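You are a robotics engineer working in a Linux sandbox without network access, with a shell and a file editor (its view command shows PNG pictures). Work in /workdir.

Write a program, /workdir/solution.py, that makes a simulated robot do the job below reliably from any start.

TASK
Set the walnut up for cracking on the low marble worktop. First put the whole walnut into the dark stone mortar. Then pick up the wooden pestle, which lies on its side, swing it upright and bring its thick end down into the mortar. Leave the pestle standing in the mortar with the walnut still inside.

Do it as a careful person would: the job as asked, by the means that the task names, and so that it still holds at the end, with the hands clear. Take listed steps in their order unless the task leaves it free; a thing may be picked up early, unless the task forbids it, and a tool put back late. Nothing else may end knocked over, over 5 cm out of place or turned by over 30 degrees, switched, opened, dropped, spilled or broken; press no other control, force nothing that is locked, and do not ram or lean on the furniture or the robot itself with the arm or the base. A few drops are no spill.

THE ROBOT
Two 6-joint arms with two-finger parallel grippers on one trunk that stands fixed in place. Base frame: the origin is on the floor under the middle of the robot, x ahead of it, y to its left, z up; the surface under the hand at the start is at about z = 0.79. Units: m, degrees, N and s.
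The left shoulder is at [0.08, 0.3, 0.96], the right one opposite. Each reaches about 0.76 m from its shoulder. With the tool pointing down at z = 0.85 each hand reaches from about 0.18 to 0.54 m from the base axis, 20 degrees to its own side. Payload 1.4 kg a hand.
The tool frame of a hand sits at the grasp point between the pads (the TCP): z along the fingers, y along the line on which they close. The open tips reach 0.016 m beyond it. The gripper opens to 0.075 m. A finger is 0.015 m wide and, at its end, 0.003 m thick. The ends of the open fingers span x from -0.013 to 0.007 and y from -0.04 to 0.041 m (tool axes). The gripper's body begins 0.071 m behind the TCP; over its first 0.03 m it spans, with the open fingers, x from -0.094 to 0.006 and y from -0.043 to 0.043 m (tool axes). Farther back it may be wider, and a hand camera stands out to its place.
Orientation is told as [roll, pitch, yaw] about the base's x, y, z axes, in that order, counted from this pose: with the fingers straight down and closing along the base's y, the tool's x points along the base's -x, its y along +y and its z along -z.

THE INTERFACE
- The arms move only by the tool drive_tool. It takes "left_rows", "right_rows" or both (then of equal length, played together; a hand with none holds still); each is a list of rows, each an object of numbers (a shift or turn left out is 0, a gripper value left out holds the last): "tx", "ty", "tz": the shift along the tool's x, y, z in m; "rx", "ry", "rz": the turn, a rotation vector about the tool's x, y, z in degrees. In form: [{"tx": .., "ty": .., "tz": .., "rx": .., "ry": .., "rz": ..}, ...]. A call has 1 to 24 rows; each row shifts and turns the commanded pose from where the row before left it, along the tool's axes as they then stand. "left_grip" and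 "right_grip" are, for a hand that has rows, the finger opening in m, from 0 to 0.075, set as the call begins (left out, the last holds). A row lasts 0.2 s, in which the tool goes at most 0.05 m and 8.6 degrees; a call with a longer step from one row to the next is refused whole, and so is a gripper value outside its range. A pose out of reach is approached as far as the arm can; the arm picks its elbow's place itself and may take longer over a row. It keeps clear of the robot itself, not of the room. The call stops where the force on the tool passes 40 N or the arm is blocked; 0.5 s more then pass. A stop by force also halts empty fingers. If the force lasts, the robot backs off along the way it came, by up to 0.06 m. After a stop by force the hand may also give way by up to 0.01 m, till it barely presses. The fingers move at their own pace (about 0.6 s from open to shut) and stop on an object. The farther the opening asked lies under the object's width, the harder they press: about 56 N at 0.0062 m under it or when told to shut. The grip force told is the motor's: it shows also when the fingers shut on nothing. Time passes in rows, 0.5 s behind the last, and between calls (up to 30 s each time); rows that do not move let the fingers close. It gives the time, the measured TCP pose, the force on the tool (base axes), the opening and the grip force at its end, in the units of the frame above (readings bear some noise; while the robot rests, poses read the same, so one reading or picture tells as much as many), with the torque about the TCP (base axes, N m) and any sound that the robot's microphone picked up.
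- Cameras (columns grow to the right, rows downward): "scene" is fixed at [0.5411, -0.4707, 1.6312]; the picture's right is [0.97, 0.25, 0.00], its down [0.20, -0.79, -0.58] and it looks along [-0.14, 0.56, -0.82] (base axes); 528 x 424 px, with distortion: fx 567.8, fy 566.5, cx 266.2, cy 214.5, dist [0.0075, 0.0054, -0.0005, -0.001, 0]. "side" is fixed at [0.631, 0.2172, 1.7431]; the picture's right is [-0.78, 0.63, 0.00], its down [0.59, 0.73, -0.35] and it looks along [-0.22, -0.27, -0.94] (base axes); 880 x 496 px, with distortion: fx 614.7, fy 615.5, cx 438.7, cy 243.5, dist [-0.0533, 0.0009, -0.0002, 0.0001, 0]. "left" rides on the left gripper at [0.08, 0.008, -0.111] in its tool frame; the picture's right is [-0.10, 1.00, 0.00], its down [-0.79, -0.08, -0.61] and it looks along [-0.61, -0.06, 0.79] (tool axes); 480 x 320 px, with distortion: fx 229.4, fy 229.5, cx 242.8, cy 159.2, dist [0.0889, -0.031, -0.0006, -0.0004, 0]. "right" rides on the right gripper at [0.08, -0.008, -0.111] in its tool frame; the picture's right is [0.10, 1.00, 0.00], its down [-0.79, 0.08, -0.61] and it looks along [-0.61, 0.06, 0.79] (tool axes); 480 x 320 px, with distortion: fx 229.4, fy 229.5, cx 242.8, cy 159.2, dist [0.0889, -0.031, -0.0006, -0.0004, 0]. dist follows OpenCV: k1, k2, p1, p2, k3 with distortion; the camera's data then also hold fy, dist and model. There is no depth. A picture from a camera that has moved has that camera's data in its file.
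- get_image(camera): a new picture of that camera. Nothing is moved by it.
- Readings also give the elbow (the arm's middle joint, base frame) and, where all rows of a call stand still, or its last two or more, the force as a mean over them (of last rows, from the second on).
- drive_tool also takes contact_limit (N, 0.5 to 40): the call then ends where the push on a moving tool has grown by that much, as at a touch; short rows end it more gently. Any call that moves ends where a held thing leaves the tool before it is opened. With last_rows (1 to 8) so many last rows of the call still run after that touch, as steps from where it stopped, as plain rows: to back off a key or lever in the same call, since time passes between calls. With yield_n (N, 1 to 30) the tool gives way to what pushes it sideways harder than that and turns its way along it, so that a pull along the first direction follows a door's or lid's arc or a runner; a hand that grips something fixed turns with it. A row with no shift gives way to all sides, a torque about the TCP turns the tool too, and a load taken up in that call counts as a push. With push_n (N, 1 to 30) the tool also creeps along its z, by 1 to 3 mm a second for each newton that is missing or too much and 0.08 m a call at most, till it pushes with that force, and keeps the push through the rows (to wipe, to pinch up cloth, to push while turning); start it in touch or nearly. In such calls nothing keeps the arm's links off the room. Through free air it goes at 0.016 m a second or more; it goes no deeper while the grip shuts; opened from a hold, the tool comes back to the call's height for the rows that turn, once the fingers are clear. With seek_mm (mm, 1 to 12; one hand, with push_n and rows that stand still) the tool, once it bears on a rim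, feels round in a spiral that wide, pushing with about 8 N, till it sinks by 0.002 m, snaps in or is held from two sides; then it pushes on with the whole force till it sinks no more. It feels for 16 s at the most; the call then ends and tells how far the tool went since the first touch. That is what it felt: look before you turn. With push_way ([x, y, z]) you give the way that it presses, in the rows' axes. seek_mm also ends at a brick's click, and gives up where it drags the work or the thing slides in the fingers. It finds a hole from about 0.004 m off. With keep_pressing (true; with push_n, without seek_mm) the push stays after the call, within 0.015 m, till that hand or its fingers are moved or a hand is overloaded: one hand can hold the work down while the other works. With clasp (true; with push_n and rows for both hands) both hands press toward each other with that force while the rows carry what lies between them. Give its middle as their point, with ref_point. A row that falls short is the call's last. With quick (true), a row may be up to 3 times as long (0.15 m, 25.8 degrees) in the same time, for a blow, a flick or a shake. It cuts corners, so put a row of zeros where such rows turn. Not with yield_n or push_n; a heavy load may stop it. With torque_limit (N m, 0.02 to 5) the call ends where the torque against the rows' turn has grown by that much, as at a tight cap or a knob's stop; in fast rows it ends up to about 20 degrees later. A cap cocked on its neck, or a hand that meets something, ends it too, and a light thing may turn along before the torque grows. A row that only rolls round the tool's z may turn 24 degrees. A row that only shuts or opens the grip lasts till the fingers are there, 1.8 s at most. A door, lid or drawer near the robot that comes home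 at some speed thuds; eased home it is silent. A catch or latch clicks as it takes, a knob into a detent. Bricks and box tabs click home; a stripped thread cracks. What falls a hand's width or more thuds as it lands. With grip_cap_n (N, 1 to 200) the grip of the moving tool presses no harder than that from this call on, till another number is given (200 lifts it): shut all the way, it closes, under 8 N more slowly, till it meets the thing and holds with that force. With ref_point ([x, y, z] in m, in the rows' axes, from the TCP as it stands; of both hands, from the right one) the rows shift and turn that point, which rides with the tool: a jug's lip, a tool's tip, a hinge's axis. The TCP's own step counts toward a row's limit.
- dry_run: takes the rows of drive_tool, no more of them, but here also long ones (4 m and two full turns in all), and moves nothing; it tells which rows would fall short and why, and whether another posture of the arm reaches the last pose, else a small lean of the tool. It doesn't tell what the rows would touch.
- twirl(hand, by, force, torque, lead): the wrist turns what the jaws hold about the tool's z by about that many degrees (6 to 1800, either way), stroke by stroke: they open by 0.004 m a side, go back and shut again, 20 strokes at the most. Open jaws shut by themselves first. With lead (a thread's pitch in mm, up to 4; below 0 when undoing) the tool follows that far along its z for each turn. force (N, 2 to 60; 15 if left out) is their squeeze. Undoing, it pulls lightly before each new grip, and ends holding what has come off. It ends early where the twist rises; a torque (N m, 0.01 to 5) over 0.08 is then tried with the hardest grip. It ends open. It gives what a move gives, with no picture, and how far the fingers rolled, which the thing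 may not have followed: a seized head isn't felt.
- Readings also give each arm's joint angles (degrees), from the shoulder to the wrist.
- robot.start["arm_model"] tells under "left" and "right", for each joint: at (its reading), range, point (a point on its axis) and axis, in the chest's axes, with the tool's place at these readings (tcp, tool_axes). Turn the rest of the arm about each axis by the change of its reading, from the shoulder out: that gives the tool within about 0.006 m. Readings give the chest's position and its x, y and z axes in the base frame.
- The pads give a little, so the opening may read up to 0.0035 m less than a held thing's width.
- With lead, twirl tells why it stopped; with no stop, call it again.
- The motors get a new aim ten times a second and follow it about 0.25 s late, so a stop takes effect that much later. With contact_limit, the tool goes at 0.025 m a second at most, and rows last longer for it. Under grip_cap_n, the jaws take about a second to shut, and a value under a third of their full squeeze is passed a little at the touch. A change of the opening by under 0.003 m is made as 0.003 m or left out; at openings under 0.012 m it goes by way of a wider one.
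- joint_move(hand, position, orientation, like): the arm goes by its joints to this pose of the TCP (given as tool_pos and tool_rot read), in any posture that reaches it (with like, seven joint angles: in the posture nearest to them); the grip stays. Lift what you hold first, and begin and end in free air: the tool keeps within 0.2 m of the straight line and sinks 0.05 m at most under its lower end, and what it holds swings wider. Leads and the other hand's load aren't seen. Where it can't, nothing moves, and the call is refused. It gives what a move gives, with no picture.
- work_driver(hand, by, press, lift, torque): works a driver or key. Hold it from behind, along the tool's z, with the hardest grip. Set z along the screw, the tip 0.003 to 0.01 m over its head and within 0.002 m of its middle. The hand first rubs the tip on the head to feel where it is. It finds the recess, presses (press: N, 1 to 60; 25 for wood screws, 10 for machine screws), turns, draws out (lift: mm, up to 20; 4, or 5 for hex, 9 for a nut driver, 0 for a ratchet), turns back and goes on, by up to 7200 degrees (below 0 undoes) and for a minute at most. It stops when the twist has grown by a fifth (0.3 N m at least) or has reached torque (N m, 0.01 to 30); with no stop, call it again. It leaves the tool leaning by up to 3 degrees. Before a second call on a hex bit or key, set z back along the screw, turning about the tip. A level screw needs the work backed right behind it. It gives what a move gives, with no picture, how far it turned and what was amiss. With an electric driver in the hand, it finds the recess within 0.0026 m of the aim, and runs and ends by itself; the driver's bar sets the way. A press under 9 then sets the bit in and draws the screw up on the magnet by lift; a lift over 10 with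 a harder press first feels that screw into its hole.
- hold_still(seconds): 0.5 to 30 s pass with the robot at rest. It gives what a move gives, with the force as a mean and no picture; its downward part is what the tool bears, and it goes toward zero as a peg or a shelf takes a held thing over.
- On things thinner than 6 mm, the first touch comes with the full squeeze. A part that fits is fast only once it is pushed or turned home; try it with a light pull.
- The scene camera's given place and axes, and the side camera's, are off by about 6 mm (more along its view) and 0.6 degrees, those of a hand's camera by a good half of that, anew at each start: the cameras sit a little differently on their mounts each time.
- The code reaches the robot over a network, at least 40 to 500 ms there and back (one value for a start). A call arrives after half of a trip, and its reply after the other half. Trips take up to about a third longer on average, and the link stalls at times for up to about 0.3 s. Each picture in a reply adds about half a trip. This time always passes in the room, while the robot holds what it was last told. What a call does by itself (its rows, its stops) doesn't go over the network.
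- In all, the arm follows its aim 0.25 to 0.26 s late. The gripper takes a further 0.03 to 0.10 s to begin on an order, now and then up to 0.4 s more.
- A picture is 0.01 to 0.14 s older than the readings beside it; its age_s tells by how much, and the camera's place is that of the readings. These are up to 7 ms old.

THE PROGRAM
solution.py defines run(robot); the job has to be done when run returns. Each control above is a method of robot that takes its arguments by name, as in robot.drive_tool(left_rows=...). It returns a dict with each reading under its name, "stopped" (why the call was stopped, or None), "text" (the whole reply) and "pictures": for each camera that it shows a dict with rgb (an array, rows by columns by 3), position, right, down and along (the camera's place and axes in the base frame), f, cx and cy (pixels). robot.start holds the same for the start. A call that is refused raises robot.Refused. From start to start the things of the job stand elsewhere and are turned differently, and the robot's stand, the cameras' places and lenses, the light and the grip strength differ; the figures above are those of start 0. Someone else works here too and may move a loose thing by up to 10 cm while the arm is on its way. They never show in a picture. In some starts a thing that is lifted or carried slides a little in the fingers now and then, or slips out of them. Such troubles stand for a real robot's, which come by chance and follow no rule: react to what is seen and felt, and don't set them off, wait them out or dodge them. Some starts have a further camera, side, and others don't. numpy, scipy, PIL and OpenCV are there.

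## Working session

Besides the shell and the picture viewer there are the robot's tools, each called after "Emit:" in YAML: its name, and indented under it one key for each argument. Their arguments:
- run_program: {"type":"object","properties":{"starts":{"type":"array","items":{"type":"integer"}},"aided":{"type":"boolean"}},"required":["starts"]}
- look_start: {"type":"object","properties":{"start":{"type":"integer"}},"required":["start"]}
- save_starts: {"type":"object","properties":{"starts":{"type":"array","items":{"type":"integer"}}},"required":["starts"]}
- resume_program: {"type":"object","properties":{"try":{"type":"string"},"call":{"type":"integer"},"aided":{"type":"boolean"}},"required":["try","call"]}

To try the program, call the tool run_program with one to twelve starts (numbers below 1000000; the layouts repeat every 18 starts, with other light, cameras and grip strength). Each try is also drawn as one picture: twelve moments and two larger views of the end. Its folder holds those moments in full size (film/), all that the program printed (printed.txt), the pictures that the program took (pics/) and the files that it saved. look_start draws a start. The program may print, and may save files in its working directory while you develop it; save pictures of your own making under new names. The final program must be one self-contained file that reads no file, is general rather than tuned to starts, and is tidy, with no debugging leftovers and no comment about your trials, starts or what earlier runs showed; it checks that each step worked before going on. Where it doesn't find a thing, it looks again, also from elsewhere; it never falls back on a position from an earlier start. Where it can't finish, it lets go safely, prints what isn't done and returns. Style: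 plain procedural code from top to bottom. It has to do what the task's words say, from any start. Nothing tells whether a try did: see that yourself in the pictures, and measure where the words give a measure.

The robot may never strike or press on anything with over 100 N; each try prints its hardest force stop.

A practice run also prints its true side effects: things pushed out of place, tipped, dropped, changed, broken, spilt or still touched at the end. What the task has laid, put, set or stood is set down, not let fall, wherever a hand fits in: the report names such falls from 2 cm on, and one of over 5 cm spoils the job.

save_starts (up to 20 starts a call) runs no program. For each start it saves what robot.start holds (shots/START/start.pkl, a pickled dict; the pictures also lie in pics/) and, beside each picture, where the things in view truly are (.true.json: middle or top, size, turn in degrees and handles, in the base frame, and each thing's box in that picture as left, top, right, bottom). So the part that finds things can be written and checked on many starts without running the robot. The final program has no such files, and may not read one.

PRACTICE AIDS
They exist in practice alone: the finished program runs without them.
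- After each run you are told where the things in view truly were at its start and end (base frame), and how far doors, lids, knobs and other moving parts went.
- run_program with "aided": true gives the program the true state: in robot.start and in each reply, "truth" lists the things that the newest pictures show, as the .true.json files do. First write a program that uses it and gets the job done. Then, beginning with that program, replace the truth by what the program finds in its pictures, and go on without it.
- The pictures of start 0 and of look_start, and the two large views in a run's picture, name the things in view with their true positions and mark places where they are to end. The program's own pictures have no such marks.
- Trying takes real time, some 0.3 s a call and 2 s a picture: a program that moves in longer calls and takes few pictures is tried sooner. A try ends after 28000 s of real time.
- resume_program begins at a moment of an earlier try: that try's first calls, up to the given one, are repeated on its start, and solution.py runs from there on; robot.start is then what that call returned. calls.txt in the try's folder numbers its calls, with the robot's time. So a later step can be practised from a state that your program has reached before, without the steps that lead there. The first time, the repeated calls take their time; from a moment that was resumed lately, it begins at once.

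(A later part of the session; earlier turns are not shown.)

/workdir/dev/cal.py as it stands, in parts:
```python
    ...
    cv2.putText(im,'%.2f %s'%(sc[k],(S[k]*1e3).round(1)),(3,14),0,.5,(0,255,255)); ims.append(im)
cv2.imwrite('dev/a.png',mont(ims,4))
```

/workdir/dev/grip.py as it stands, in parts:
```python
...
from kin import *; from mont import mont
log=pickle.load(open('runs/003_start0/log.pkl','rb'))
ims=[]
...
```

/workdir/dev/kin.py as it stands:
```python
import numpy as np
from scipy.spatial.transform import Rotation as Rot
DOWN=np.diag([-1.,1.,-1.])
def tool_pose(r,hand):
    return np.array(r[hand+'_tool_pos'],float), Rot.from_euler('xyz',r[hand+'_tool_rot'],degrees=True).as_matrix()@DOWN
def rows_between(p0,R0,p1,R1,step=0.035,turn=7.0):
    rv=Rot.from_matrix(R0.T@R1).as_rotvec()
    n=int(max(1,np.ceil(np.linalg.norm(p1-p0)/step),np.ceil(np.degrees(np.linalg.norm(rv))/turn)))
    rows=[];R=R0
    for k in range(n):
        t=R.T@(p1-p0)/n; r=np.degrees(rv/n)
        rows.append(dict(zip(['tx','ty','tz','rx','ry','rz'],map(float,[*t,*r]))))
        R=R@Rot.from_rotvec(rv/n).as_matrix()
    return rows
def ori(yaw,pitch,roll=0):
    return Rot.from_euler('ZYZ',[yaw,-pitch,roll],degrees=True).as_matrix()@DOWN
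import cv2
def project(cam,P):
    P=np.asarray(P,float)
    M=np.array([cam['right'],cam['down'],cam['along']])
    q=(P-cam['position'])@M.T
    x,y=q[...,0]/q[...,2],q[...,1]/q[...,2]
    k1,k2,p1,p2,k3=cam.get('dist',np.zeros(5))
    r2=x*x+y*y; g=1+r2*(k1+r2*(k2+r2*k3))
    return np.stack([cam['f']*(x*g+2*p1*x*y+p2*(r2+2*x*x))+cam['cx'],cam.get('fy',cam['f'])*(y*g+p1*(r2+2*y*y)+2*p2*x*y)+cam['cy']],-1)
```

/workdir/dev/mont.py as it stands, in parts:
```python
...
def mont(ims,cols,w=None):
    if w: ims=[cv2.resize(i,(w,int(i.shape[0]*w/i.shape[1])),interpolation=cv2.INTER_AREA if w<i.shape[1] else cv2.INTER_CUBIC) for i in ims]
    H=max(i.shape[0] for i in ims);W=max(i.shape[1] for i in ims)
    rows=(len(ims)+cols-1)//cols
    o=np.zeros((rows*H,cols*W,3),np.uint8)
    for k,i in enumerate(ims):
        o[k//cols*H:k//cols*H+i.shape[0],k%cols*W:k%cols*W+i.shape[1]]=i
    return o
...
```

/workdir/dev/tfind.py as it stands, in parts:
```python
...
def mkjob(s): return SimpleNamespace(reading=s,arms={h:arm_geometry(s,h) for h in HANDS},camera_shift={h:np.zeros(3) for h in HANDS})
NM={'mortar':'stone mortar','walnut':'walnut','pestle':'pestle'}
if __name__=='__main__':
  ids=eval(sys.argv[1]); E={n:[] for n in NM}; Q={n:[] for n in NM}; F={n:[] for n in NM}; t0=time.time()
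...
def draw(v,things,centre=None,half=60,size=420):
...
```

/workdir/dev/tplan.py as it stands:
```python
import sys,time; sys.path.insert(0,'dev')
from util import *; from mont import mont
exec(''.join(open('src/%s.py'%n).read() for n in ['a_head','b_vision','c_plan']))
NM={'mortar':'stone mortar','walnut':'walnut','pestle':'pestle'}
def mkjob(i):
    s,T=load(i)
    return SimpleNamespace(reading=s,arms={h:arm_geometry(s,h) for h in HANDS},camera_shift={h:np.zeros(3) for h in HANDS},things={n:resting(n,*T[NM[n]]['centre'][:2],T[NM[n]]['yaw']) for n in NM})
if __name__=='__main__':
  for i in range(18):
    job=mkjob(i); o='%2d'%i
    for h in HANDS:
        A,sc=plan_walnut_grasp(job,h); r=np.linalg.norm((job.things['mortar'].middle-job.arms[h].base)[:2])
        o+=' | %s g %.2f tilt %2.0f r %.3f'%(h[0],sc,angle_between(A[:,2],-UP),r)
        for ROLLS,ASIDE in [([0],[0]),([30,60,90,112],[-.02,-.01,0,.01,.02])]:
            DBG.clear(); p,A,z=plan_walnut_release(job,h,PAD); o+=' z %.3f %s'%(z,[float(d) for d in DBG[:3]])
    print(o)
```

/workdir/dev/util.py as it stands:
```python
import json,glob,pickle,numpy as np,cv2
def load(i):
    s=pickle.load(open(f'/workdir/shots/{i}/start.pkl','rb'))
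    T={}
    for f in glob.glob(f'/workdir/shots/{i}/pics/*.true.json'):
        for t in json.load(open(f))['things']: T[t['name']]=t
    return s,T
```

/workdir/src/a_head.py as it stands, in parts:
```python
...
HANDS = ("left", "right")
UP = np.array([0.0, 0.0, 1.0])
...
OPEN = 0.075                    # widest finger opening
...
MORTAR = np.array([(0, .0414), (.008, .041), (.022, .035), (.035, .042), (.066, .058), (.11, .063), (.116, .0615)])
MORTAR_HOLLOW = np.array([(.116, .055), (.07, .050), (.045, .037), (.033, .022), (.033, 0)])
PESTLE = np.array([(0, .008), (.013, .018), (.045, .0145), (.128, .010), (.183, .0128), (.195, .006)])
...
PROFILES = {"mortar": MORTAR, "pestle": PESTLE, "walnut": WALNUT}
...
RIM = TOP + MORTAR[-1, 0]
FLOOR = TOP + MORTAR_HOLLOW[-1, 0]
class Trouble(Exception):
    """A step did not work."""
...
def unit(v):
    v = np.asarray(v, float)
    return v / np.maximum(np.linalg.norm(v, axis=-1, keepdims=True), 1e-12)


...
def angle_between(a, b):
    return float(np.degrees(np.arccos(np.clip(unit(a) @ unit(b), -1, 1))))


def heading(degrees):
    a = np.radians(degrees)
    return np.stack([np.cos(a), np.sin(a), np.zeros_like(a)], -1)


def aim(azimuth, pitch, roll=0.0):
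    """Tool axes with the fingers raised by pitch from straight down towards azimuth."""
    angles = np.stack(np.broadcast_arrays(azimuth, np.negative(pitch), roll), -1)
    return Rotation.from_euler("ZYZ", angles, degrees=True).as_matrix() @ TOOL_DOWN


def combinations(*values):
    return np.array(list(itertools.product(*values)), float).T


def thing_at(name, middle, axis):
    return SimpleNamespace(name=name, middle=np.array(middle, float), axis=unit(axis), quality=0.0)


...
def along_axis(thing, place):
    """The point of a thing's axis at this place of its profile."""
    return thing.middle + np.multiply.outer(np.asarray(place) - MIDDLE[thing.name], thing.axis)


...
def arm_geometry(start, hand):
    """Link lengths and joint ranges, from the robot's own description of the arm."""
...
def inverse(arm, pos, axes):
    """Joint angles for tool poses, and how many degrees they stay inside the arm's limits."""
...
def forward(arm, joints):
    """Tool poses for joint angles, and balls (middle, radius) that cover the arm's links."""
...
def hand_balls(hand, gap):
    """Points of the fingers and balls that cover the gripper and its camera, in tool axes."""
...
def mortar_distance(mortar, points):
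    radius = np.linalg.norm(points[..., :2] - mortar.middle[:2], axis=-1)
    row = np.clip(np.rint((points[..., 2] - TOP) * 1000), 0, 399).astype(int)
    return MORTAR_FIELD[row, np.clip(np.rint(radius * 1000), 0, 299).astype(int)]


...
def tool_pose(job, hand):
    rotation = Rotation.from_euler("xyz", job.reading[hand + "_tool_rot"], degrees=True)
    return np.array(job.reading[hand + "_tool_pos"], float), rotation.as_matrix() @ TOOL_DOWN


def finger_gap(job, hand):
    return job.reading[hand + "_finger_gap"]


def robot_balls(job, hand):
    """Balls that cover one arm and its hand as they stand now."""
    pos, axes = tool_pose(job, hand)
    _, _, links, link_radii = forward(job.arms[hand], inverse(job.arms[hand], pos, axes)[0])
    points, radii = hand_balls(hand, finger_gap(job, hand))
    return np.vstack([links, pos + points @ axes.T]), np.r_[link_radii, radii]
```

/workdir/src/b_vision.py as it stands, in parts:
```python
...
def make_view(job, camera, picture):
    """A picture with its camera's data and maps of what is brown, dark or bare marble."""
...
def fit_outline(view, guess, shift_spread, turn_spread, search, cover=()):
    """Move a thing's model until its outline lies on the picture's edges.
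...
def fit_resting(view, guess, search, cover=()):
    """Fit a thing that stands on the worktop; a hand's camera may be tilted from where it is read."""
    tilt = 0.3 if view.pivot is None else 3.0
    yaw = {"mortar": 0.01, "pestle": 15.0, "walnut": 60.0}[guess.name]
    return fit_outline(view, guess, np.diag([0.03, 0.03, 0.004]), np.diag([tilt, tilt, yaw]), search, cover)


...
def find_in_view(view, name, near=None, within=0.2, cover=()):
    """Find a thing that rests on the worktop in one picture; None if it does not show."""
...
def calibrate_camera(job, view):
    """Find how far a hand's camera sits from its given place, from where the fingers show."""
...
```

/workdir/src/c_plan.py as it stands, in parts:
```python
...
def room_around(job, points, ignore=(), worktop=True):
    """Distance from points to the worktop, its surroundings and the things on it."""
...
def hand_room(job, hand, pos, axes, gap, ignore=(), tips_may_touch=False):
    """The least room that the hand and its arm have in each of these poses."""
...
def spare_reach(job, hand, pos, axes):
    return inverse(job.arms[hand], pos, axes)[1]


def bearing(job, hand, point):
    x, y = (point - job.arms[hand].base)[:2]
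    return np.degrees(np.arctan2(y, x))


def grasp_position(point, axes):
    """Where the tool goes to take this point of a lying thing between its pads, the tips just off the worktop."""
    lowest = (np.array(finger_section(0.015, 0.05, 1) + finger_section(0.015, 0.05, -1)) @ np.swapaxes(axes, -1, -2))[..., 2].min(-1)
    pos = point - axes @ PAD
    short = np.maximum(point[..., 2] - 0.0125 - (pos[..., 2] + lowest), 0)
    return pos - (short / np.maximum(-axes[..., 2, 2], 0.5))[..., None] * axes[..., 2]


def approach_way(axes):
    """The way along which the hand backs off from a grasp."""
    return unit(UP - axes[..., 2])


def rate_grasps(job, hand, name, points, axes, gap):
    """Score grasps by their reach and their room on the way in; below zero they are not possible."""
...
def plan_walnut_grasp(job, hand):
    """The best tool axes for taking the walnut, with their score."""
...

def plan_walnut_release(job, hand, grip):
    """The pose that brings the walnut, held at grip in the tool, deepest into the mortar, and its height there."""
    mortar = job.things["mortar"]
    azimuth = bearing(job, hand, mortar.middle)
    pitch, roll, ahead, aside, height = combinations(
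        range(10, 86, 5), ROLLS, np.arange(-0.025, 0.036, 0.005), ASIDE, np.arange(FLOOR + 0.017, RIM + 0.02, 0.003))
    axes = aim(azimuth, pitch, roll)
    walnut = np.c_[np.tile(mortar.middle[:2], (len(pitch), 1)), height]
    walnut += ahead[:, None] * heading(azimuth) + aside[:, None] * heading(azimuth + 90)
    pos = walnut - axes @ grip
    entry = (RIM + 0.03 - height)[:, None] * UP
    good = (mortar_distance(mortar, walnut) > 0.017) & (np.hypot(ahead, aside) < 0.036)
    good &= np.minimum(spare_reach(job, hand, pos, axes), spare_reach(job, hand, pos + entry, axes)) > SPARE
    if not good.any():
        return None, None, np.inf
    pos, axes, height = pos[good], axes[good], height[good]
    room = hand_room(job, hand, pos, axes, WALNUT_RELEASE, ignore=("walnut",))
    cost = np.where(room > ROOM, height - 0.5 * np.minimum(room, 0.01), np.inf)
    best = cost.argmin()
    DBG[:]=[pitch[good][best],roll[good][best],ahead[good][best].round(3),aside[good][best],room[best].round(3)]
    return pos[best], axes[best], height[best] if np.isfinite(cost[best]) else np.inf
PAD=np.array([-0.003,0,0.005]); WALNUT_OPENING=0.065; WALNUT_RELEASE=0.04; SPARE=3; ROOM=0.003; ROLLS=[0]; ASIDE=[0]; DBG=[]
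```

```bash
cd /workdir && cat > src/d_move.py <<'E'


# ---------------------------------------------------------------- moving

def rows_through(pos, axes, poses, step, swing):
    """Rows that lead the tool from a pose through the given poses."""
    rows = []
    for next_pos, next_axes in poses:
        rotation = Rotation.from_matrix(axes.T @ next_axes).as_rotvec(degrees=True)
        count = int(max(1, np.ceil(np.linalg.norm(next_pos - pos) / step), np.ceil(np.linalg.norm(rotation) / swing)))
        for _ in range(count):
            values = np.r_[axes.T @ (next_pos - pos) / count, rotation / count]
            rows.append(dict(zip(("tx", "ty", "tz", "rx", "ry", "rz"), map(float, values))))
            axes = axes @ Rotation.from_rotvec(rotation / count, degrees=True).as_matrix()
        pos = next_pos
    return rows


def drive(job, hand, rows, **options):
    """Play rows with one hand; gives the reason if the robot stopped them."""
    for first in range(0, len(rows), 24):
        job.reading = job.robot.drive_tool(**{hand + "_rows": rows[first:first + 24]}, **options)
        TRACE(job, hand, rows[first:first + 24], options)
        if job.reading["stopped"]:
            return job.reading["stopped"]
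    return None


def move(job, hand, pos, axes, step=0.02, **options):
    """Move the tool straight to a pose."""
    return drive(job, hand, rows_through(*tool_pose(job, hand), [(pos, axes)], step, 5.0), **options)


def settle(job, hand, pos, axes, within=0.004, tries=3):
    """Move to a pose in free air, and make up for what the soft joints leave undone."""
    for _ in range(tries):
        here, here_axes = tool_pose(job, hand)
        if np.linalg.norm(here - pos) < within and Rotation.from_matrix(here_axes.T @ axes).magnitude() < 0.03:
            return
        stop = move(job, hand, pos, axes)
        if stop:
            raise Trouble("the %s hand was stopped: %s" % (hand, stop))


def set_fingers(job, hand, gap, force=200):
    drive(job, hand, [{}] * 4, **{hand + "_grip": float(np.clip(gap, 0, OPEN))}, grip_cap_n=force)


def path_room(job, hand, joints, load):
    """The room that the hand, its arm and its load have at each point of a path."""
    pos, axes, links, link_radii = forward(job.arms[hand], joints)
    room = hand_room(job, hand, pos, axes, finger_gap(job, hand))
    points, radii = hand_balls(hand, finger_gap(job, hand))
    if load is not None:
        place = np.linspace(*PROFILES[load.name][[0, -1], 0], 9)
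        carried = pos[:, None] + along_axis(load, place) @ np.swapaxes(axes, 1, 2)
        room = np.minimum(room, (room_around(job, carried) - 0.018).min(-1))
    mine = np.concatenate([links, pos[:, None] + points[::3] @ np.swapaxes(axes, 1, 2)], 1)
    other, other_radii = robot_balls(job, HANDS[hand == "left"])
    apart = np.linalg.norm(mine[:, :, None] - other[::2], axis=-1) - np.r_[link_radii, radii[::3]][:, None] - other_radii[::2]
    return np.minimum(room, apart.min((1, 2)))


def travel(job, hand, pos, axes, load=None):
    """Go to a pose by way of the joints, over whatever stands between."""
    arm = job.arms[hand]
    start, goal = inverse(arm, *tool_pose(job, hand))[0], inverse(arm, pos, axes)[0]
    start[1:] = np.clip(start[1:], arm.ranges[:, 0] + 2, arm.ranges[:, 1] - 2)
    wanted = min(0.03, path_room(job, hand, np.array([start, goal]), load).min() - 0.003)
    best_cost, best = np.inf, None
    for lifts in sorted(itertools.product((0, 4, 9, 16, 26), repeat=2), key=sum):
        corners = [start, start - [0, lifts[0], 0, 0, 0, 0], goal - [0, lifts[1], 0, 0, 0, 0], goal]
        path = [start]
        for a, b in zip(corners[:-1], corners[1:]):
            count = int(np.ceil(np.max(np.abs(b - a) / [3, 3, 4, 5, 5, 6])))
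            path += [a + (b - a) * (k + 1) / count for k in range(count)]
        cost = max(wanted - path_room(job, hand, np.array(path), load).min(), 0)
        if cost < best_cost:
            best_cost, best = cost, np.array(path)
        if cost == 0:
            break
    if best_cost > 0.02:
        raise Trouble("no free way for the %s hand" % hand)
    poses = list(zip(*forward(arm, best[1:])[:2]))
    stop = drive(job, hand, rows_through(*tool_pose(job, hand), poses, 0.045, 8.0))
    if stop:
        raise Trouble("the %s hand was stopped: %s" % (hand, stop))
    settle(job, hand, pos, axes, within=0.008, tries=2)
E
cat > dev/dbg.py <<'E'
import pickle
NM={'mortar':'stone mortar','walnut':'walnut','pestle':'pestle'}
LOG=[]; CALLS=[0]; TRUTH={}
def TRACE(job,hand,rows,options):
    r=job.reading
    print('    t%.0f %s n%d %s -> %s %s gap %.4f F%s %s'%(r['t'],hand[0],len(rows),{k:round(v,3) if isinstance(v,float) else v for k,v in options.items()} or '',r[hand+'_tool_pos'],r[hand+'_tool_rot'],r[hand+'_finger_gap'],r[hand+'_ft_force'],r['stopped'] or ''),
      *[l for l in r['text'].split('\n') if 'reach' in l or 'sound' in l or 'heard' in l])
def look(job,camera):
    r=job.robot.get_image(camera=camera)
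    tr=r.get('truth',[]); tr=tr.get('things',[]) if isinstance(tr,dict) else tr
    for t in tr: TRUTH[t['name']]=t
    LOG.append(dict(camera=camera,picture=r['pictures'][camera],reading={k:v for k,v in job.reading.items() if k not in('pictures','text')},shift=dict(job.camera_shift),truth=dict(TRUTH),things={k:(v.middle,v.axis) for k,v in job.things.items()}))
    return make_view(job,camera,r['pictures'][camera])
def SHOW(label,fit):
    if fit is None: print(label,'none #%d'%(len(LOG)-1)); return
    t=TRUTH.get(NM[fit.name]); 
    print(label,'#%d'%(len(LOG)-1),fit.name,fit.middle.round(4),fit.axis.round(2),'q %.2f seen %.2f fill %.2f apart %.2f strain %.1f'%(fit.quality,fit.seen,fit.filled,fit.apart,fit.strain) if hasattr(fit,'seen') else '', '' if t is None else 'vs truth %s'%((fit.middle-t['centre'])*1e3).round(0))
    if LOG: LOG[-1].setdefault('fits',[]).append((fit.name,fit.middle,fit.axis))
def SAVE(): pickle.dump(LOG,open('log.pkl','wb'))
E
cat > src/e_steps.py <<'E'


# ---------------------------------------------------------------- the steps

def fixed_cameras(job):
    return [camera for camera in job.robot.start["pictures"] if camera not in HANDS]


def find_in_views(views, name, cover):
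    fits = [find_in_view(view, name, cover=cover) for view in views]
    fits = sorted((fit for fit in fits if fit is not None), key=certainty, reverse=True)
    return fits[0] if fits else None


def viewing_pose(job, hand, point, distance):
    """A pose from which the hand's camera sees this point above the fingertips."""
    swing, pitch, far = combinations((-30, -15, 0, 15, 30), range(0, 71, 5), distance + np.array([0, 0.03, 0.06, 0.1]))
    axes = aim(bearing(job, hand, point) + swing, pitch)
    pos = point - np.einsum("nij,nj->ni", axes, np.array([0.08, 0, -0.111]) + far[:, None] * unit([-0.38, 0, 0.92]))
    good = (spare_reach(job, hand, pos, axes) > 5) & (hand_room(job, hand, pos, axes, OPEN) > 0.025)
    if not good.any():
        raise Trouble("no place to look from")
    best = np.where(good, pitch + np.abs(swing) + 300 * far, np.inf).argmin()
    return pos[best], axes[best]


def see_closely(job, hand, name, within=0.16):
    view = look(job, hand)
    cover = [job.things["mortar"]] if name != "mortar" and "mortar" in job.things else []
    fit = find_in_view(view, name, near=job.things[name].middle, within=within)
    SHOW("close", fit)
    if fit is None:
        raise Trouble("the %s is not where it was seen" % name)
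    job.things[name] = fit
    return fit


def pick_walnut(job, hand):
    travel(job, hand, *viewing_pose(job, hand, job.things["walnut"].middle, 0.22))
    set_fingers(job, hand, WALNUT_OPENING)
    see_closely(job, hand, "walnut")
    axes, score = plan_walnut_grasp(job, hand)
    if score == -np.inf:
        raise Trouble("no grasp")
    for back in (0.05, 0.022):
        pos = grasp_position(job.things["walnut"].middle, axes) + back * approach_way(axes)
        (travel if back > 0.04 else settle)(job, hand, pos, axes)
        see_closely(job, hand, "walnut")
    pos = grasp_position(job.things["walnut"].middle, axes)
    print("target", pos.round(4))
    move(job, hand, pos, axes, step=0.005, contact_limit=8)
    see_closely(job, hand, "walnut")
    set_fingers(job, hand, 0, 30)
    held = job.things.pop("walnut")
    here, here_axes = tool_pose(job, hand)
    guess = here_axes.T @ (held.middle - here)
    move(job, hand, here + 0.05 * approach_way(axes), axes)
    here, here_axes = tool_pose(job, hand)
    view = look(job, hand)
    fit = fit_outline(view, thing_at("walnut", here + here_axes @ (guess * [1, 0, 1]), held.axis), here_axes @ np.diag([0.005, 0.001, 0.005]), np.diag([0.01, 0.01, 30]), 0.008)
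    SHOW("held", fit)
    load = thing_at("walnut", here_axes.T @ (fit.middle - here), [1, 0, 0])
    print("grip", guess.round(4), load.middle.round(4))
    return load


def place_walnut(job, hand, load):
    pos, axes, height = plan_walnut_release(job, hand, load.middle)
    print("release", height, DBG)
    above = (RIM + 0.04 - height) * UP
    travel(job, hand, pos + above + 0.02 * UP - 0.06 * axes[:, 2], axes, load)
    see_closely(job, hand, "mortar")
    pos, axes, height = plan_walnut_release(job, hand, load.middle)
    settle(job, hand, pos + (RIM + 0.03 - height) * UP, axes)
    view = look(job, hand)
    fit = fit_resting(view, job.things["mortar"], 0.015)
    SHOW("over", fit)
    if fit.quality > 0.5:
        job.things["mortar"] = fit
    pos, axes, height = plan_walnut_release(job, hand, load.middle)
    print("release", height, DBG, pos.round(4))
    settle(job, hand, pos + (RIM + 0.02 - height) * UP, axes, within=0.003)
    move(job, hand, pos - 0.012 * UP, axes, step=0.005, contact_limit=6)
    for camera in fixed_cameras(job) + [hand]:
        look(job, camera)
    print("TRUE at release", TRUTH.get("walnut", {}).get("centre"), TRUTH.get("stone mortar", {}).get("centre"))
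    set_fingers(job, hand, finger_gap(job, hand) + 0.012)
    here, _ = tool_pose(job, hand)
    move(job, hand, here + (RIM + 0.04 - height) * UP, axes)
    for camera in fixed_cameras(job) + [hand]:
        look(job, camera)
    print("TRUE after", TRUTH.get("walnut"))


def run(robot):
    job = SimpleNamespace(robot=robot, reading=robot.start, things={}, camera_shift={hand: np.zeros(3) for hand in HANDS},
                          arms={hand: arm_geometry(robot.start, hand) for hand in HANDS})
    try:
        for hand in HANDS:
            job.camera_shift[hand], _ = calibrate_camera(job, make_view(job, hand, robot.start["pictures"][hand]))
        views = [look(job, camera) for camera in fixed_cameras(job)]
        for name in ("mortar", "pestle", "walnut"):
            job.things[name] = find_in_views(views, name, list(job.things.values()))
            SHOW("fixed", job.things[name])
        hand = min(HANDS, key=lambda h: plan_walnut_release(job, h, PAD)[2] - 0.01 * plan_walnut_grasp(job, h)[1])
        place_walnut(job, hand, pick_walnut(job, hand))
    except Trouble as trouble:
        print("TROUBLE", trouble)
    finally:
        SAVE()
E
cat > dev/build.sh <<'E'
cd /workdir; cat src/a_head.py src/b_vision.py src/c_plan.py src/d_move.py src/e_steps.py dev/dbg.py > solution.py; python3 -c "import ast;ast.parse(open('solution.py').read())"
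E
sh dev/build.sh
```

```text
(no output)
```

Emit:
run_program:
  starts: [0,4]
  aided: true

```text
start 0: the program ran to its end; ended at 31 s after 32 calls; force stops 0; side effects: none; picture: runs/005_start0/film.png
truly, at the start (base frame, m): walnut middle [0.633, -0.116, 0.806], turned 31.0 degrees; stone mortar middle [0.469, 0.004, 0.848], turned -8.0 degrees; pestle middle [0.55, 0.15, 0.807], turned 0.0 degrees; curtain ring middle [0.332, 0.176, 0.7], slid to 0.0 (shut 0.0, open 0.159); pecorino piece middle [0.62, -0.39, 0.825], turned -96.0 degrees; curtain ring middle [0.332, -0.14, 0.7], slid to 0.0 (shut 0.0, open 0.399); pecorino piece middle [0.62, -0.45, 0.825], turned -82.0 degrees; wooden board middle [0.65, -0.42, 0.8], turned -90.0 degrees; dry bread crust middle [0.675, -0.39, 0.825], turned -98.0 degrees; curtain ring middle [0.332, 0.055, 0.7], slid to 0.0 (shut 0.0, open 0.239); dry bread crust middle [0.675, -0.45, 0.825], turned -95.0 degrees
truly, at the end (base frame, m): walnut middle [0.47, 0.01, 0.836], turned 54.0 degrees; stone mortar middle [0.469, 0.004, 0.848], turned -8.0 degrees; pestle middle [0.55, 0.15, 0.807], turned 0.0 degrees; curtain ring middle [0.332, 0.176, 0.7], slid to 0.0 (shut 0.0, open 0.159); curtain ring middle [0.332, 0.055, 0.7], slid to 0.0 (shut 0.0, open 0.239)
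truly, parts that move: curtain ring slides from 0 (shut) to 159 (open) mm: 0 at the start, 0 to 0 on the way, 0 at the end; curtain ring slides from 0 (shut) to 399 (open) mm: 0 at the start, 0 to 0 on the way, 0 at the end; curtain ring slides from 0 (shut) to 239 (open) mm: 0 at the start, 0 to 0 on the way, 0 at the end
held #6 walnut [ 0.6235 -0.1129  0.8519] [0.34 0.94 0.  ] q 0.80 seen 0.59 fill 0.93 apart 1.00 strain 0.3 vs truth [3. 5. 4.]
grip [-0.0026 -0.0033  0.0258] [-0.0033 -0.0002  0.0253]
release 0.8430000000000001 [np.float64(20.0), np.float64(0.0), np.float64(0.01), np.float64(0.0), np.float64(0.005)]
    t20 r n14  -> [0.4423, -0.0221, 1.0411] [-0.6, -22.4, 36.0] gap 0.0272 F[-6.0, -5.0, -5.0] 
    t21 r n1  -> [0.443, -0.0218, 1.0429] [-0.7, -22.8, 36.0] gap 0.0272 F[-2.6, -2.0, -3.6]  right hand out of reach, approached as far as the arm can: row 1 (row 1: joint 4 at its end (1 is at the shoulder); short by 0.016 m and 3.0 degrees)
    t22 r n1  -> [0.4414, -0.0232, 1.0369] [-0.7, -21.5, 36.0] gap 0.0272 F[2.0, 1.5, 1.4]  right hand out of reach, approached as far as the arm can: row 1 (row 1: joint 4 at its end (1 is at the shoulder); short by 0.013 m and 3.0 degrees)
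close #7 mortar [0.4728 0.0181 0.8517] [ 0.01 -0.04  1.  ] q 0.70 seen 0.74 fill 0.89 apart 0.69 strain 1.1 vs truth [ 4. 14.  4.]
    t24 r n5  -> [0.4692, 0.0118, 0.9638] [0.0, -20.3, 37.3] gap 0.0272 F[-5.2, -5.4, -1.7] 
    t24 r n1  -> [0.4662, 0.0149, 0.9512] [0.1, -18.8, 37.7] gap 0.0272 F[7.1, 5.7, 1.4] 
    t25 r n1  -> [0.4669, 0.014, 0.9534] [0.1, -19.4, 37.8] gap 0.0272 F[9.7, 7.6, 1.6] 
over #8 mortar [0.4712 0.0141 0.8531] [ 0.03 -0.07  1.  ] q 0.71 seen 0.60 fill 0.81 apart 0.86 strain 0.8 vs truth [ 2. 10.  5.]
release 0.8430000000000001 [np.float64(20.0), np.float64(0.0), np.float64(0.005), np.float64(0.0), np.float64(0.004)] [0.4657 0.0102 0.8656]
    t26 r n1  -> [0.4646, 0.0112, 0.9499] [0.0, -20.0, 37.6] gap 0.0272 F[12.3, 9.0, 5.3] 
    t27 r n20 {'contact_limit': 6} -> [0.4647, 0.012, 0.9461] [0.0, -20.2, 37.7] gap 0.0272 F[4.9, 4.1, 2.1] stopped in row 2 (right hand): the force on the tool changed by as much as was asked; the commanded pose now lies on the row's line, as far along as the tool got
TRUE at release [0.473, 0.012, 0.921] [0.469, 0.004, 0.848]
    t30 r n4 {'right_grip': 0.039, 'grip_cap_n': 200} -> [0.464, 0.0114, 0.9408] [0.1, -20.1, 37.6] gap 0.0394 F[6.5, 3.9, 1.5] 
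    t31 r n6  -> [0.4621, 0.0101, 0.9861] [0.1, -21.6, 37.7] gap 0.0394 F[-5.5, -4.7, -2.5]  right hand out of reach, approached as far as the arm can: row 3 (row 3: the arm can't take that pose from this posture; short by 0.017 m and 0.0 degrees)
TRUE after {'name': 'walnut', 'centre': [0.47, 0.01, 0.836], 'size': [0.035, 0.03, 0.031], 'yaw': 54.0, 'tilt': 0, 'foot_top_z': [0.82, 0.851]}

start 4: the program ran to its end; ended at 24 s after 16 calls; force stops 0; side effects: none; picture: runs/005_start4/film.png
truly, at the start (base frame, m): walnut middle [0.459, -0.133, 0.806], turned -49.0 degrees; stone mortar middle [0.755, 0.024, 0.848], turned -95.0 degrees; pestle middle [0.6, 0.2, 0.807], turned 0.0 degrees; curtain ring middle [0.382, -0.316, 0.7], slid to 0.0 (shut 0.0, open 0.558); curtain ring middle [0.382, 0.368, 0.7], slid to 0.0 (shut 0.0, open 0.08); curtain ring middle [0.382, 0.226, 0.7], slid to 0.0 (shut 0.0, open 0.159); curtain ring middle [0.382, -0.202, 0.7], slid to 0.0 (shut 0.0, open 0.478); curtain ring middle [0.382, -0.405, 0.7], slid to 0.0 (shut 0.0, open 0.638); curtain ring middle [0.382, -0.494, 0.7], slid to 0.0 (shut 0.0, open 0.718); curtain ring middle [0.382, 0.105, 0.7], slid to 0.0 (shut 0.0, open 0.239); curtain ring middle [0.382, -0.09, 0.7], slid to 0.0 (shut 0.0, open 0.399); pecorino piece middle [0.67, -0.34, 0.825], turned -96.0 degrees; pecorino piece middle [0.67, -0.4, 0.825], turned -82.0 degrees; wooden board middle [0.7, -0.37, 0.8], turned -90.0 degrees; dry bread crust middle [0.725, -0.34, 0.825], turned -98.0 degrees; dry bread crust middle [0.725, -0.4, 0.825], turned -95.0 degrees
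truly, at the end (base frame, m): walnut middle [0.463, -0.139, 0.806], turned -51.0 degrees; stone mortar middle [0.755, 0.024, 0.848], turned -95.0 degrees; pestle middle [0.6, 0.2, 0.807], turned 0.0 degrees; curtain ring middle [0.382, -0.316, 0.7], slid to 0.0 (shut 0.0, open 0.558); curtain ring middle [0.382, -0.202, 0.7], slid to 0.0 (shut 0.0, open 0.478); curtain ring middle [0.382, -0.405, 0.7], slid to 0.0 (shut 0.0, open 0.638); curtain ring middle [0.382, -0.494, 0.7], slid to 0.0 (shut 0.0, open 0.718); curtain ring middle [0.382, -0.09, 0.7], slid to 0.0 (shut 0.0, open 0.399); pecorino piece middle [0.67, -0.34, 0.825], turned -96.0 degrees; pecorino piece middle [0.67, -0.4, 0.825], turned -82.0 degrees; wooden board middle [0.7, -0.37, 0.8], turned -90.0 degrees; dry bread crust middle [0.725, -0.34, 0.825], turned -98.0 degrees; dry bread crust middle [0.725, -0.4, 0.825], turned -95.0 degrees; curtain ring middle [0.382, -0.001, 0.7], slid to 0.0 (shut 0.0, open 0.319); oven door middle [1.093, 0.064, 1.044], turned to -0.0 degrees (shut 0.0, open 88.0)
truly, parts that move: curtain ring slides from 0 (shut) to 558 (open) mm: 0 at the start, 0 to 0 on the way, 0 at the end; curtain ring slides from 0 (shut) to 80 (open) mm: 0 at the start, 0 to 0 on the way, 0 at the end; curtain ring slides from 0 (shut) to 159 (open) mm: 0 at the start, 0 to 0 on the way, 0 at the end; curtain ring slides from 0 (shut) to 478 (open) mm: 0 at the start, 0 to 0 on the way, 0 at the end; curtain ring slides from 0 (shut) to 638 (open) mm: 0 at the start, 0 to 0 on the way, 0 at the end; curtain ring slides from 0 (shut) to 718 (open) mm: 0 at the start, 0 to 0 on the way, 0 at the end; curtain ring slides from 0 (shut) to 239 (open) mm: 0 at the start, 0 to 0 on the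 way, 0 at the end; curtain ring slides from 0 (shut) to 399 (open) mm: 0 at the start, 0 to 0 on the way, 0 at the end
fixed #1 mortar [0.7547 0.0265 0.8473] [ 0. -0.  1.] q 1.00 seen 1.00 fill 0.96 apart 1.00 strain 0.4 vs truth [-0.  3. -1.]
fixed #1 pestle [0.6036 0.1988 0.806 ] [ 1.   -0.01 -0.03] q 0.96 seen 1.00 fill 0.81 apart 1.00 strain 1.4 vs truth [ 4. -1. -1.]
fixed #1 walnut [ 0.4591 -0.1352  0.8059] [-0.31  0.95  0.  ] q 0.96 seen 1.00 fill 0.87 apart 1.00 strain 0.3 vs truth [ 0. -2. -0.]
    t7 l n16  -> [0.4308, -0.1047, 0.8939] [-0.1, -25.7, -47.4] gap 0.0749 F[0.8, -1.5, 1.8] 
    t8 l n4 {'left_grip': 0.065, 'grip_cap_n': 200} -> [0.4301, -0.1054, 0.893] [-0.2, -25.6, -47.5] gap 0.0650 F[-1.7, 1.3, -0.5] 
close #2 walnut [ 0.4546 -0.1311  0.8084] [-0.28  0.96 -0.02] q 0.90 seen 1.00 fill 0.90 apart 1.00 strain 0.8 vs truth [-4.  2.  2.]
    t10 l n3  -> [0.4418, -0.1174, 0.8587] [0.1, -29.6, -47.5] gap 0.0650 F[5.9, -5.6, 0.8] 
close #3 walnut [ 0.4565 -0.1328  0.8064] [ 0.94 -0.33  0.  ] q 0.88 seen 1.00 fill 0.89 apart 1.00 strain 0.4 vs truth [-2.  0.  0.]
    t12 l n2  -> [0.4476, -0.1235, 0.833] [0.1, -30.3, -47.4] gap 0.0650 F[6.4, -7.4, 0.8] 
close #4 walnut [ 0.4594 -0.1344  0.8058] [ 0.99 -0.14 -0.  ] q 0.89 seen 1.00 fill 0.88 apart 1.00 strain 0.3 vs truth [ 0. -1. -0.]
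target [ 0.4555 -0.1302  0.8098]
    t14 l n6 {'contact_limit': 8} -> [0.4472, -0.1232, 0.8302] [0.1, -30.0, -47.4] gap 0.0650 F[5.4, -5.6, -0.2] stopped in row 3 (left hand): the force on the tool changed by as much as was asked; the commanded pose now lies on the row's line, as far along as the tool got
close #5 walnut [ 0.4595 -0.1347  0.8062] [ 0.99 -0.15  0.  ] q 0.93 seen 1.00 fill 0.88 apart 1.00 strain 0.3 vs truth [ 0. -2.  0.]
    t19 l n4 {'left_grip': 0.0, 'grip_cap_n': 30} -> [0.4491, -0.1224, 0.8338] [0.2, -30.2, -47.6] gap 0.0000 F[0.5, -1.7, 0.4] 
    t20 l n3  -> [0.4375, -0.1096, 0.8701] [0.1, -28.7, -47.6] gap 0.0000 F[-2.8, 2.9, -2.6] 
held #6 walnut [ 0.4432 -0.1154  0.8331] [ 0.84 -0.54  0.  ] q 0.38 seen 0.84 fill 0.69 apart 1.00 strain 2.4 vs truth [-20.  24.  27.]
grip [ 0.     -0.0007  0.032 ] [0.0106 0.0002 0.0363]
release 0.8880000000000001 [np.float64(70.0), np.float64(0.0), np.float64(0.01), np.float64(0.0), np.float64(0.005)]
    t23 l n9  -> [0.6827, 0.0506, 1.0026] [-0.9, -69.1, -20.9] gap 0.0000 F[5.9, -2.0, -1.3] 
close none #7
TROUBLE the mortar is not where it was seen
```

```bash
cd /workdir && head -16 runs/005_start0/printed.txt | cut -c1-200; cat > dev/vlog.py <<'E'
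import sys,pickle; sys.path.insert(0,'dev')
from tfind import *
def views(run):
    log=pickle.load(open(run+'/log.pkl','rb')); s,_=load(0); out=[]
    for e in log:
        job=mkjob(s); job.reading=e['reading']; job.camera_shift=e['shift']; job.things={k:thing_at(k,*v) for k,v in e['things'].items()}
        out.append((e,job))
    return out
if __name__=='__main__':
    ims=[]
    for a in sys.argv[1:]:
        run,ks=a.split(':'); V=views('runs/'+run)
        for k in (eval(ks+',') if ks else range(len(V))):
            e,job=V[k]; v=make_view(job,e['camera'],e['picture']); fits=[thing_at(*f) for f in e.get('fits',[])]
            im=draw(v,fits,None if e['camera'] in HANDS else np.array(job.things['mortar'].middle)+[0,0,.06] if 'mortar' in job.things else None,half=110,size=400)[:400]
            if e['camera'] not in HANDS: im=im[50:317] if im.shape[0]==400 else im[:267]
            cv2.putText(im,'%s #%d %s'%(run,k,e['camera']),(3,14),0,.45,(0,255,255)); ims.append(im)
    cv2.imwrite('dev/a.png',mont(ims,4))
E
python3 dev/vlog.py 005_start0:2,4,5,6,7,8,12,13,14 005_start4:2,5,7
```

```text
fixed #1 mortar [ 0.473  -0.0024  0.8514] [-0. -0.  1.] q 1.00 seen 1.00 fill 0.92 apart 1.00 strain 1.7 vs truth [ 4. -6.  3.]
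fixed #1 pestle [0.5555 0.1433 0.8062] [ 1.    0.   -0.03] q 0.96 seen 1.00 fill 0.89 apart 0.89 strain 1.4 vs truth [ 6. -7. -1.]
fixed #1 walnut [ 0.6361 -0.1227  0.806 ] [0.95 0.32 0.  ] q 0.92 seen 1.00 fill 0.92 apart 1.00 strain 0.3 vs truth [ 3. -7. -0.]
    t6 r n15  -> [0.5946, -0.1377, 0.8929] [0.1, -25.5, 16.9] gap 0.0749 F[5.4, 2.2, 2.5] 
    t8 r n4 {'right_grip': 0.065, 'grip_cap_n': 200} -> [0.5943, -0.1378, 0.8914] [0.1, -25.4, 16.9] gap 0.0650 F[1.9, 0.1, 2.3] 
close #2 walnut [ 0.6352 -0.1094  0.8103] [1.   0.04 0.03] q 0.86 seen 1.00 fill 0.89 apart 1.00 strain 1.0 vs truth [2. 7. 4.]
    t9 r n2  -> [0.6165, -0.115, 0.8641] [0.1, -29.9, 18.4] gap 0.0650 F[-13.6, -4.7, -0.4] 
close #3 walnut [ 0.6355 -0.1106  0.8096] [ 1.   -0.    0.02] q 0.88 seen 1.00 fill 0.90 apart 1.00 strain 1.0 vs truth [3. 5. 4.]
    t10 r n2  -> [0.6231, -0.1141, 0.8345] [0.1, -29.5, 18.3] gap 0.0650 F[-10.5, -3.4, -0.4] 
close #4 walnut [ 0.6365 -0.112   0.8079] [0.46 0.89 0.  ] q 0.87 seen 1.00 fill 0.91 apart 1.00 strain 0.8 vs truth [4. 4. 2.]
target [ 0.6311 -0.1138  0.8118]
    t12 r n5 {'contact_limit': 8} -> [0.6216, -0.1143, 0.8261] [0.1, -28.8, 18.3] gap 0.0650 F[5.5, 1.2, -0.6] stopped in row 2 (right hand): the force on the tool changed by as much as was asked; the
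close #5 walnut [ 0.6381 -0.1118  0.8082] [0.4  0.91 0.  ] q 0.83 seen 1.00 fill 0.91 apart 1.00 strain 1.0 vs truth [5. 4. 2.]
    t15 r n4 {'right_grip': 0.0, 'grip_cap_n': 30} -> [0.6229, -0.1134, 0.8294] [0.1, -29.3, 18.4] gap 0.0272 F[4.3, 1.6, 0.3] 
    t16 r n3  -> [0.6089, -0.1176, 0.8723] [0.0, -29.4, 18.4] gap 0.0272 F[14.7, 4.3, 1.2] 
held #6 walnut [ 0.6235 -0.1129  0.8519] [0.34 0.94 0.  ] q 0.80 seen 0.59 fill 0.93 apart 1.00 strain 0.3 vs truth [3. 5. 4.]
```

View /workdir/dev/a.png

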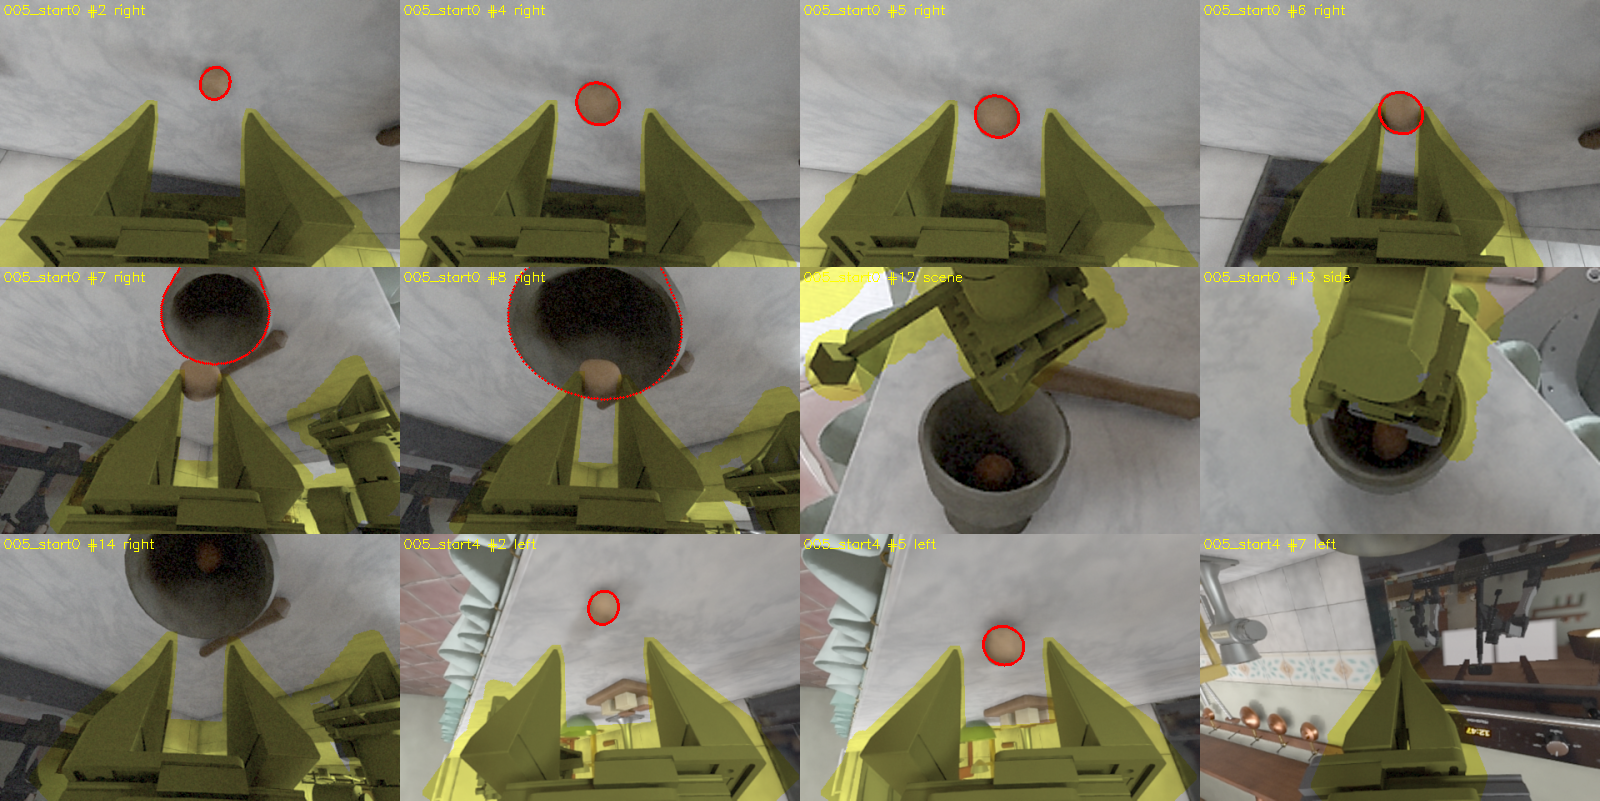

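```bash
cd /workdir && python3 - <<'E'
s=open('src/a_head.py').read()
s=s.replace("(.045, .037), (.033, .022), (.033, 0)])","(.043, .037), (.031, .022), (.031, 0)])")
open('src/a_head.py','w').write(s)
s=open('src/c_plan.py').read()
a=s.index("def plan_walnut_release")
s=s[:a]+'''def raised(job, hand, pos, axes, height):
    """Poses lifted by the shoulder alone, which keeps them within reach."""
    joints = inverse(job.arms[hand], pos, axes)[0]
    joints[..., 1] -= np.degrees(height / np.linalg.norm(pos - job.arms[hand].base, axis=-1))
    return forward(job.arms[hand], joints)[:2]


def plan_walnut_release(job, hand, grip):
    """The pose that brings the walnut, held at grip in the tool, deepest into the mortar, and its height there."""
    mortar = job.things["mortar"]
    azimuth = bearing(job, hand, mortar.middle)
    pitch, ahead, height = combinations(np.arange(15, 86, 2.5), np.arange(-0.025, 0.031, 0.005),
                                        np.arange(FLOOR + 0.017, RIM + 0.012, 0.003))
    axes = aim(azimuth, pitch)
    walnut = np.c_[np.tile(mortar.middle[:2], (len(pitch), 1)), height] + ahead[:, None] * heading(azimuth)
    pos = walnut - axes @ grip
    good = (mortar_distance(mortar, walnut) > 0.017) & (spare_reach(job, hand, pos, axes) > 3)
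    pos, axes, height = pos[good], axes[good], height[good]
    room = hand_room(job, hand, pos, axes, WALNUT_RELEASE, ignore=("walnut",)) if good.any() else np.zeros(0)
    if not (room > 0.002).any():
        return None, None, np.inf
    best = np.where(room > 0.002, height - 0.7 * np.minimum(room, 0.008), np.inf).argmin()
    DBG[:]=[float(x) for x in (pitch[good][best],ahead[good][best].round(3),room[best].round(3))]
    return pos[best], axes[best], height[best]


def in_tool(thing, pos, axes):
    return thing_at(thing.name, axes.T @ (thing.middle - pos), axes.T @ thing.axis)


def in_room(load, pos, axes):
    return thing_at(load.name, pos + axes @ load.middle, axes @ load.axis)


def holding(load, foot, axis, azimuth):
    """Tool poses that hold the pestle with its thick end at foot and along axis, the fingers towards azimuth."""
    ahead = unit(UP - load.axis * load.axis[2])
    own = np.stack([load.axis, ahead, np.cross(load.axis, ahead)], -1)
    wanted = heading(azimuth)
    wanted = unit(wanted - axis * (wanted * axis).sum(-1, keepdims=True))
    axis = np.broadcast_to(axis, wanted.shape)
    axes = np.stack([axis, wanted, np.cross(axis, wanted)], -1) @ own.T
    return foot - axes @ along_axis(load, 0.0), axes


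def stand_poses(job, load, azimuth, lean, first_lean):
    """Tool poses with the pestle upright over the mortar, part way in, down in it, and against its rim."""
    side = heading(lean)
    foot = np.r_[job.things["mortar"].middle[:2], FLOOR] + FOOT_OFFSET * side

    def leaning(degrees):
        return np.cos(np.radians(degrees))[..., None] * UP + np.sin(np.radians(degrees))[..., None] * side

    upright, resting_lean = np.zeros_like(lean), np.full_like(lean, RESTING_LEAN)
    return [holding(load, foot + (RIM + 0.025 - FLOOR) * UP, leaning(upright), azimuth),
            holding(load, foot + 0.05 * UP, leaning(upright), azimuth),
            holding(load, foot, leaning(first_lean), azimuth),
            holding(load, foot, leaning(resting_lean), azimuth)]


def plan_stand(job, hand, load, free_side=None):
    """How best to stand the held pestle in the mortar: (azimuth of the fingers, of the lean, early lean), score."""
    towards = bearing(job, hand, job.things["mortar"].middle)
    swing, lean, first_lean = combinations(range(-60, 61, 15), range(-180, 180, 30), (0, 12))
    azimuth, lean = towards + swing, towards + lean
    spare, room = np.inf, np.inf
    poses = stand_poses(job, load, azimuth, lean, first_lean)
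    for pos, axes in poses + [(poses[-1][0] - 0.05 * poses[-1][1][..., 2], poses[-1][1])]:
        spare = np.minimum(spare, spare_reach(job, hand, pos, axes))
        room = np.minimum(room, hand_room(job, hand, pos, axes, PESTLE_RELEASE, ignore=("pestle", "walnut")))
    score = np.minimum(spare, 12) / 12 + np.minimum(room, 0.025) / 0.012 - np.abs(swing) / 150 - first_lean / 40
    if free_side is not None:
        score += heading(lean) @ free_side
    score = np.where((spare > 3) & (room > 0.004), score, -np.inf)
    best = score.argmax()
    DBG[:]=[float(x) for x in (swing[best],(lean-towards)[best].round(),first_lean[best],spare[best].round(),room[best].round(3))]
    return (azimuth[best], lean[best], first_lean[best]), score[best]


def pestle_grasps(job, hand, places):
    """The possible grasps of the lying pestle from above, as (score, place on the pestle, tool axes)."""
    pestle = job.things["pestle"]
    place, flip, pitch = combinations(places, (0, 180), range(-10, 46, 5))
    axes = aim(np.degrees(np.arctan2(pestle.axis[1], pestle.axis[0])) + flip, pitch)
    score = rate_grasps(job, hand, "pestle", along_axis(pestle, place), axes, PESTLE_OPENING)
    return [grasp for grasp in zip(score - np.abs(pitch) / 60, place, axes) if grasp[0] > -np.inf]


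def plan_pestle_grasp(job, hand):
    """The grasp from which the pestle is best stood in the mortar: (place on the pestle, tool axes), score."""
    best, best_score = None, -np.inf
    for score, place, axes in pestle_grasps(job, hand, (0.118, 0.128, 0.14, 0.152)):
        load = in_tool(job.things["pestle"], grasp_position(along_axis(job.things["pestle"], place), axes), axes)
        score += plan_stand(job, hand, load)[1] - 15 * abs(place - 0.128)
        if score > best_score:
            best, best_score = (place, axes), score
    return best, best_score
PAD=np.array([-0.001,0,0.006]); WALNUT_OPENING=0.065; WALNUT_RELEASE=0.04; DBG=[]
PESTLE_OPENING=0.06; PESTLE_RELEASE=0.04; FOOT_OFFSET=0.012; RESTING_LEAN=20.0
'''
open('src/c_plan.py','w').write(s)
s=open('dev/tplan.py').read()
a=s.index("    job=mkjob(i)")
s=s[:a]+'''    job=mkjob(i); o='%2d'%i; t0=time.time()
    for h in HANDS:
        DBG.clear(); p,A,z=plan_walnut_release(job,h,PAD); o+=' | %s z %.3f %s'%(h[0],z,DBG[:1])
        g,sc=plan_pestle_grasp(job,h)
        if g:
            load=in_tool(job.things['pestle'],grasp_position(along_axis(job.things['pestle'],g[0]),g[1]),g[1]); st,s2=plan_stand(job,h,load)
            o+=' P %.2f s %.3f tilt %2.0f stand %.2f %s'%(sc,g[0],angle_between(g[1][:,2],-UP),s2,DBG)
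    print(o,'%.1fs'%(time.time()-t0))
'''
s=s.replace("    s,T=load(i)","    s,T=util.load(i)").replace("from util import *;","import util;")
open('dev/tplan.py','w').write(s)
E
python3 dev/tplan.py
```

```text
 0 | l z 0.850 [15.0] | r z 0.850 [15.0] 0.6s
 1 | l z 0.886 [62.5] | r z 0.874 [50.0] 0.4s
 2 | l z 0.850 [15.0] | r z 0.850 [15.0] 0.6s
 3 | l z 0.874 [50.0] P 4.04 s 0.118 tilt 15 stand 1.46 [15.0, -60.0, 0.0, 11.0, 0.008] | r z 0.859 [32.5] 0.5s
 4 | l z 0.901 [70.0] | r z 0.907 [75.0] 0.3s
 5 | l z 0.871 [47.5] P 3.87 s 0.128 tilt 10 stand 2.62 [-15.0, 60.0, 0.0, 17.0, 0.021] | r z 0.862 [42.5] 0.7s
 6 | l z 0.874 [50.0] P 4.73 s 0.128 tilt 15 stand 1.90 [-15.0, 60.0, 0.0, 11.0, 0.013] | r z 0.874 [50.0] 0.5s
 7 | l z 0.883 [57.5] | r z 0.871 [47.5] 0.4s
 8 | l z 0.850 [15.0] | r z 0.850 [15.0] 0.6s
 9 | l z 0.856 [25.0] P 4.76 s 0.128 tilt 10 stand 2.17 [0.0, 60.0, 12.0, 14.0, 0.018] | r z 0.850 [15.0] 0.8s
10 | l z 0.901 [70.0] | r z 0.871 [47.5] 0.4s
11 | l z 0.889 [62.5] | r z 0.880 [52.5] 0.3s
12 | l z 0.895 [65.0] | r z 0.883 [55.0] 0.3s
13 | l z 0.895 [62.5] P 4.17 s 0.118 tilt 15 stand 1.62 [0.0, -60.0, 0.0, 23.0, 0.007] | r z 0.856 [25.0] 0.5s
14 | l z 0.889 [60.0] | r z 0.886 [62.5] 0.4s
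15 | l z 0.862 [42.5] P 4.32 s 0.128 tilt 15 stand 1.49 [0.0, 60.0, 12.0, 12.0, 0.01] | r z 0.871 [45.0] 0.6s
16 | l z 0.880 [52.5] P 5.74 s 0.140 tilt 10 stand 3.00 [0.0, 90.0, 0.0, 13.0, 0.024] | r z 0.850 [15.0] 0.7s
17 | l z 0.850 [15.0] | r z 0.850 [15.0] 0.6s
```

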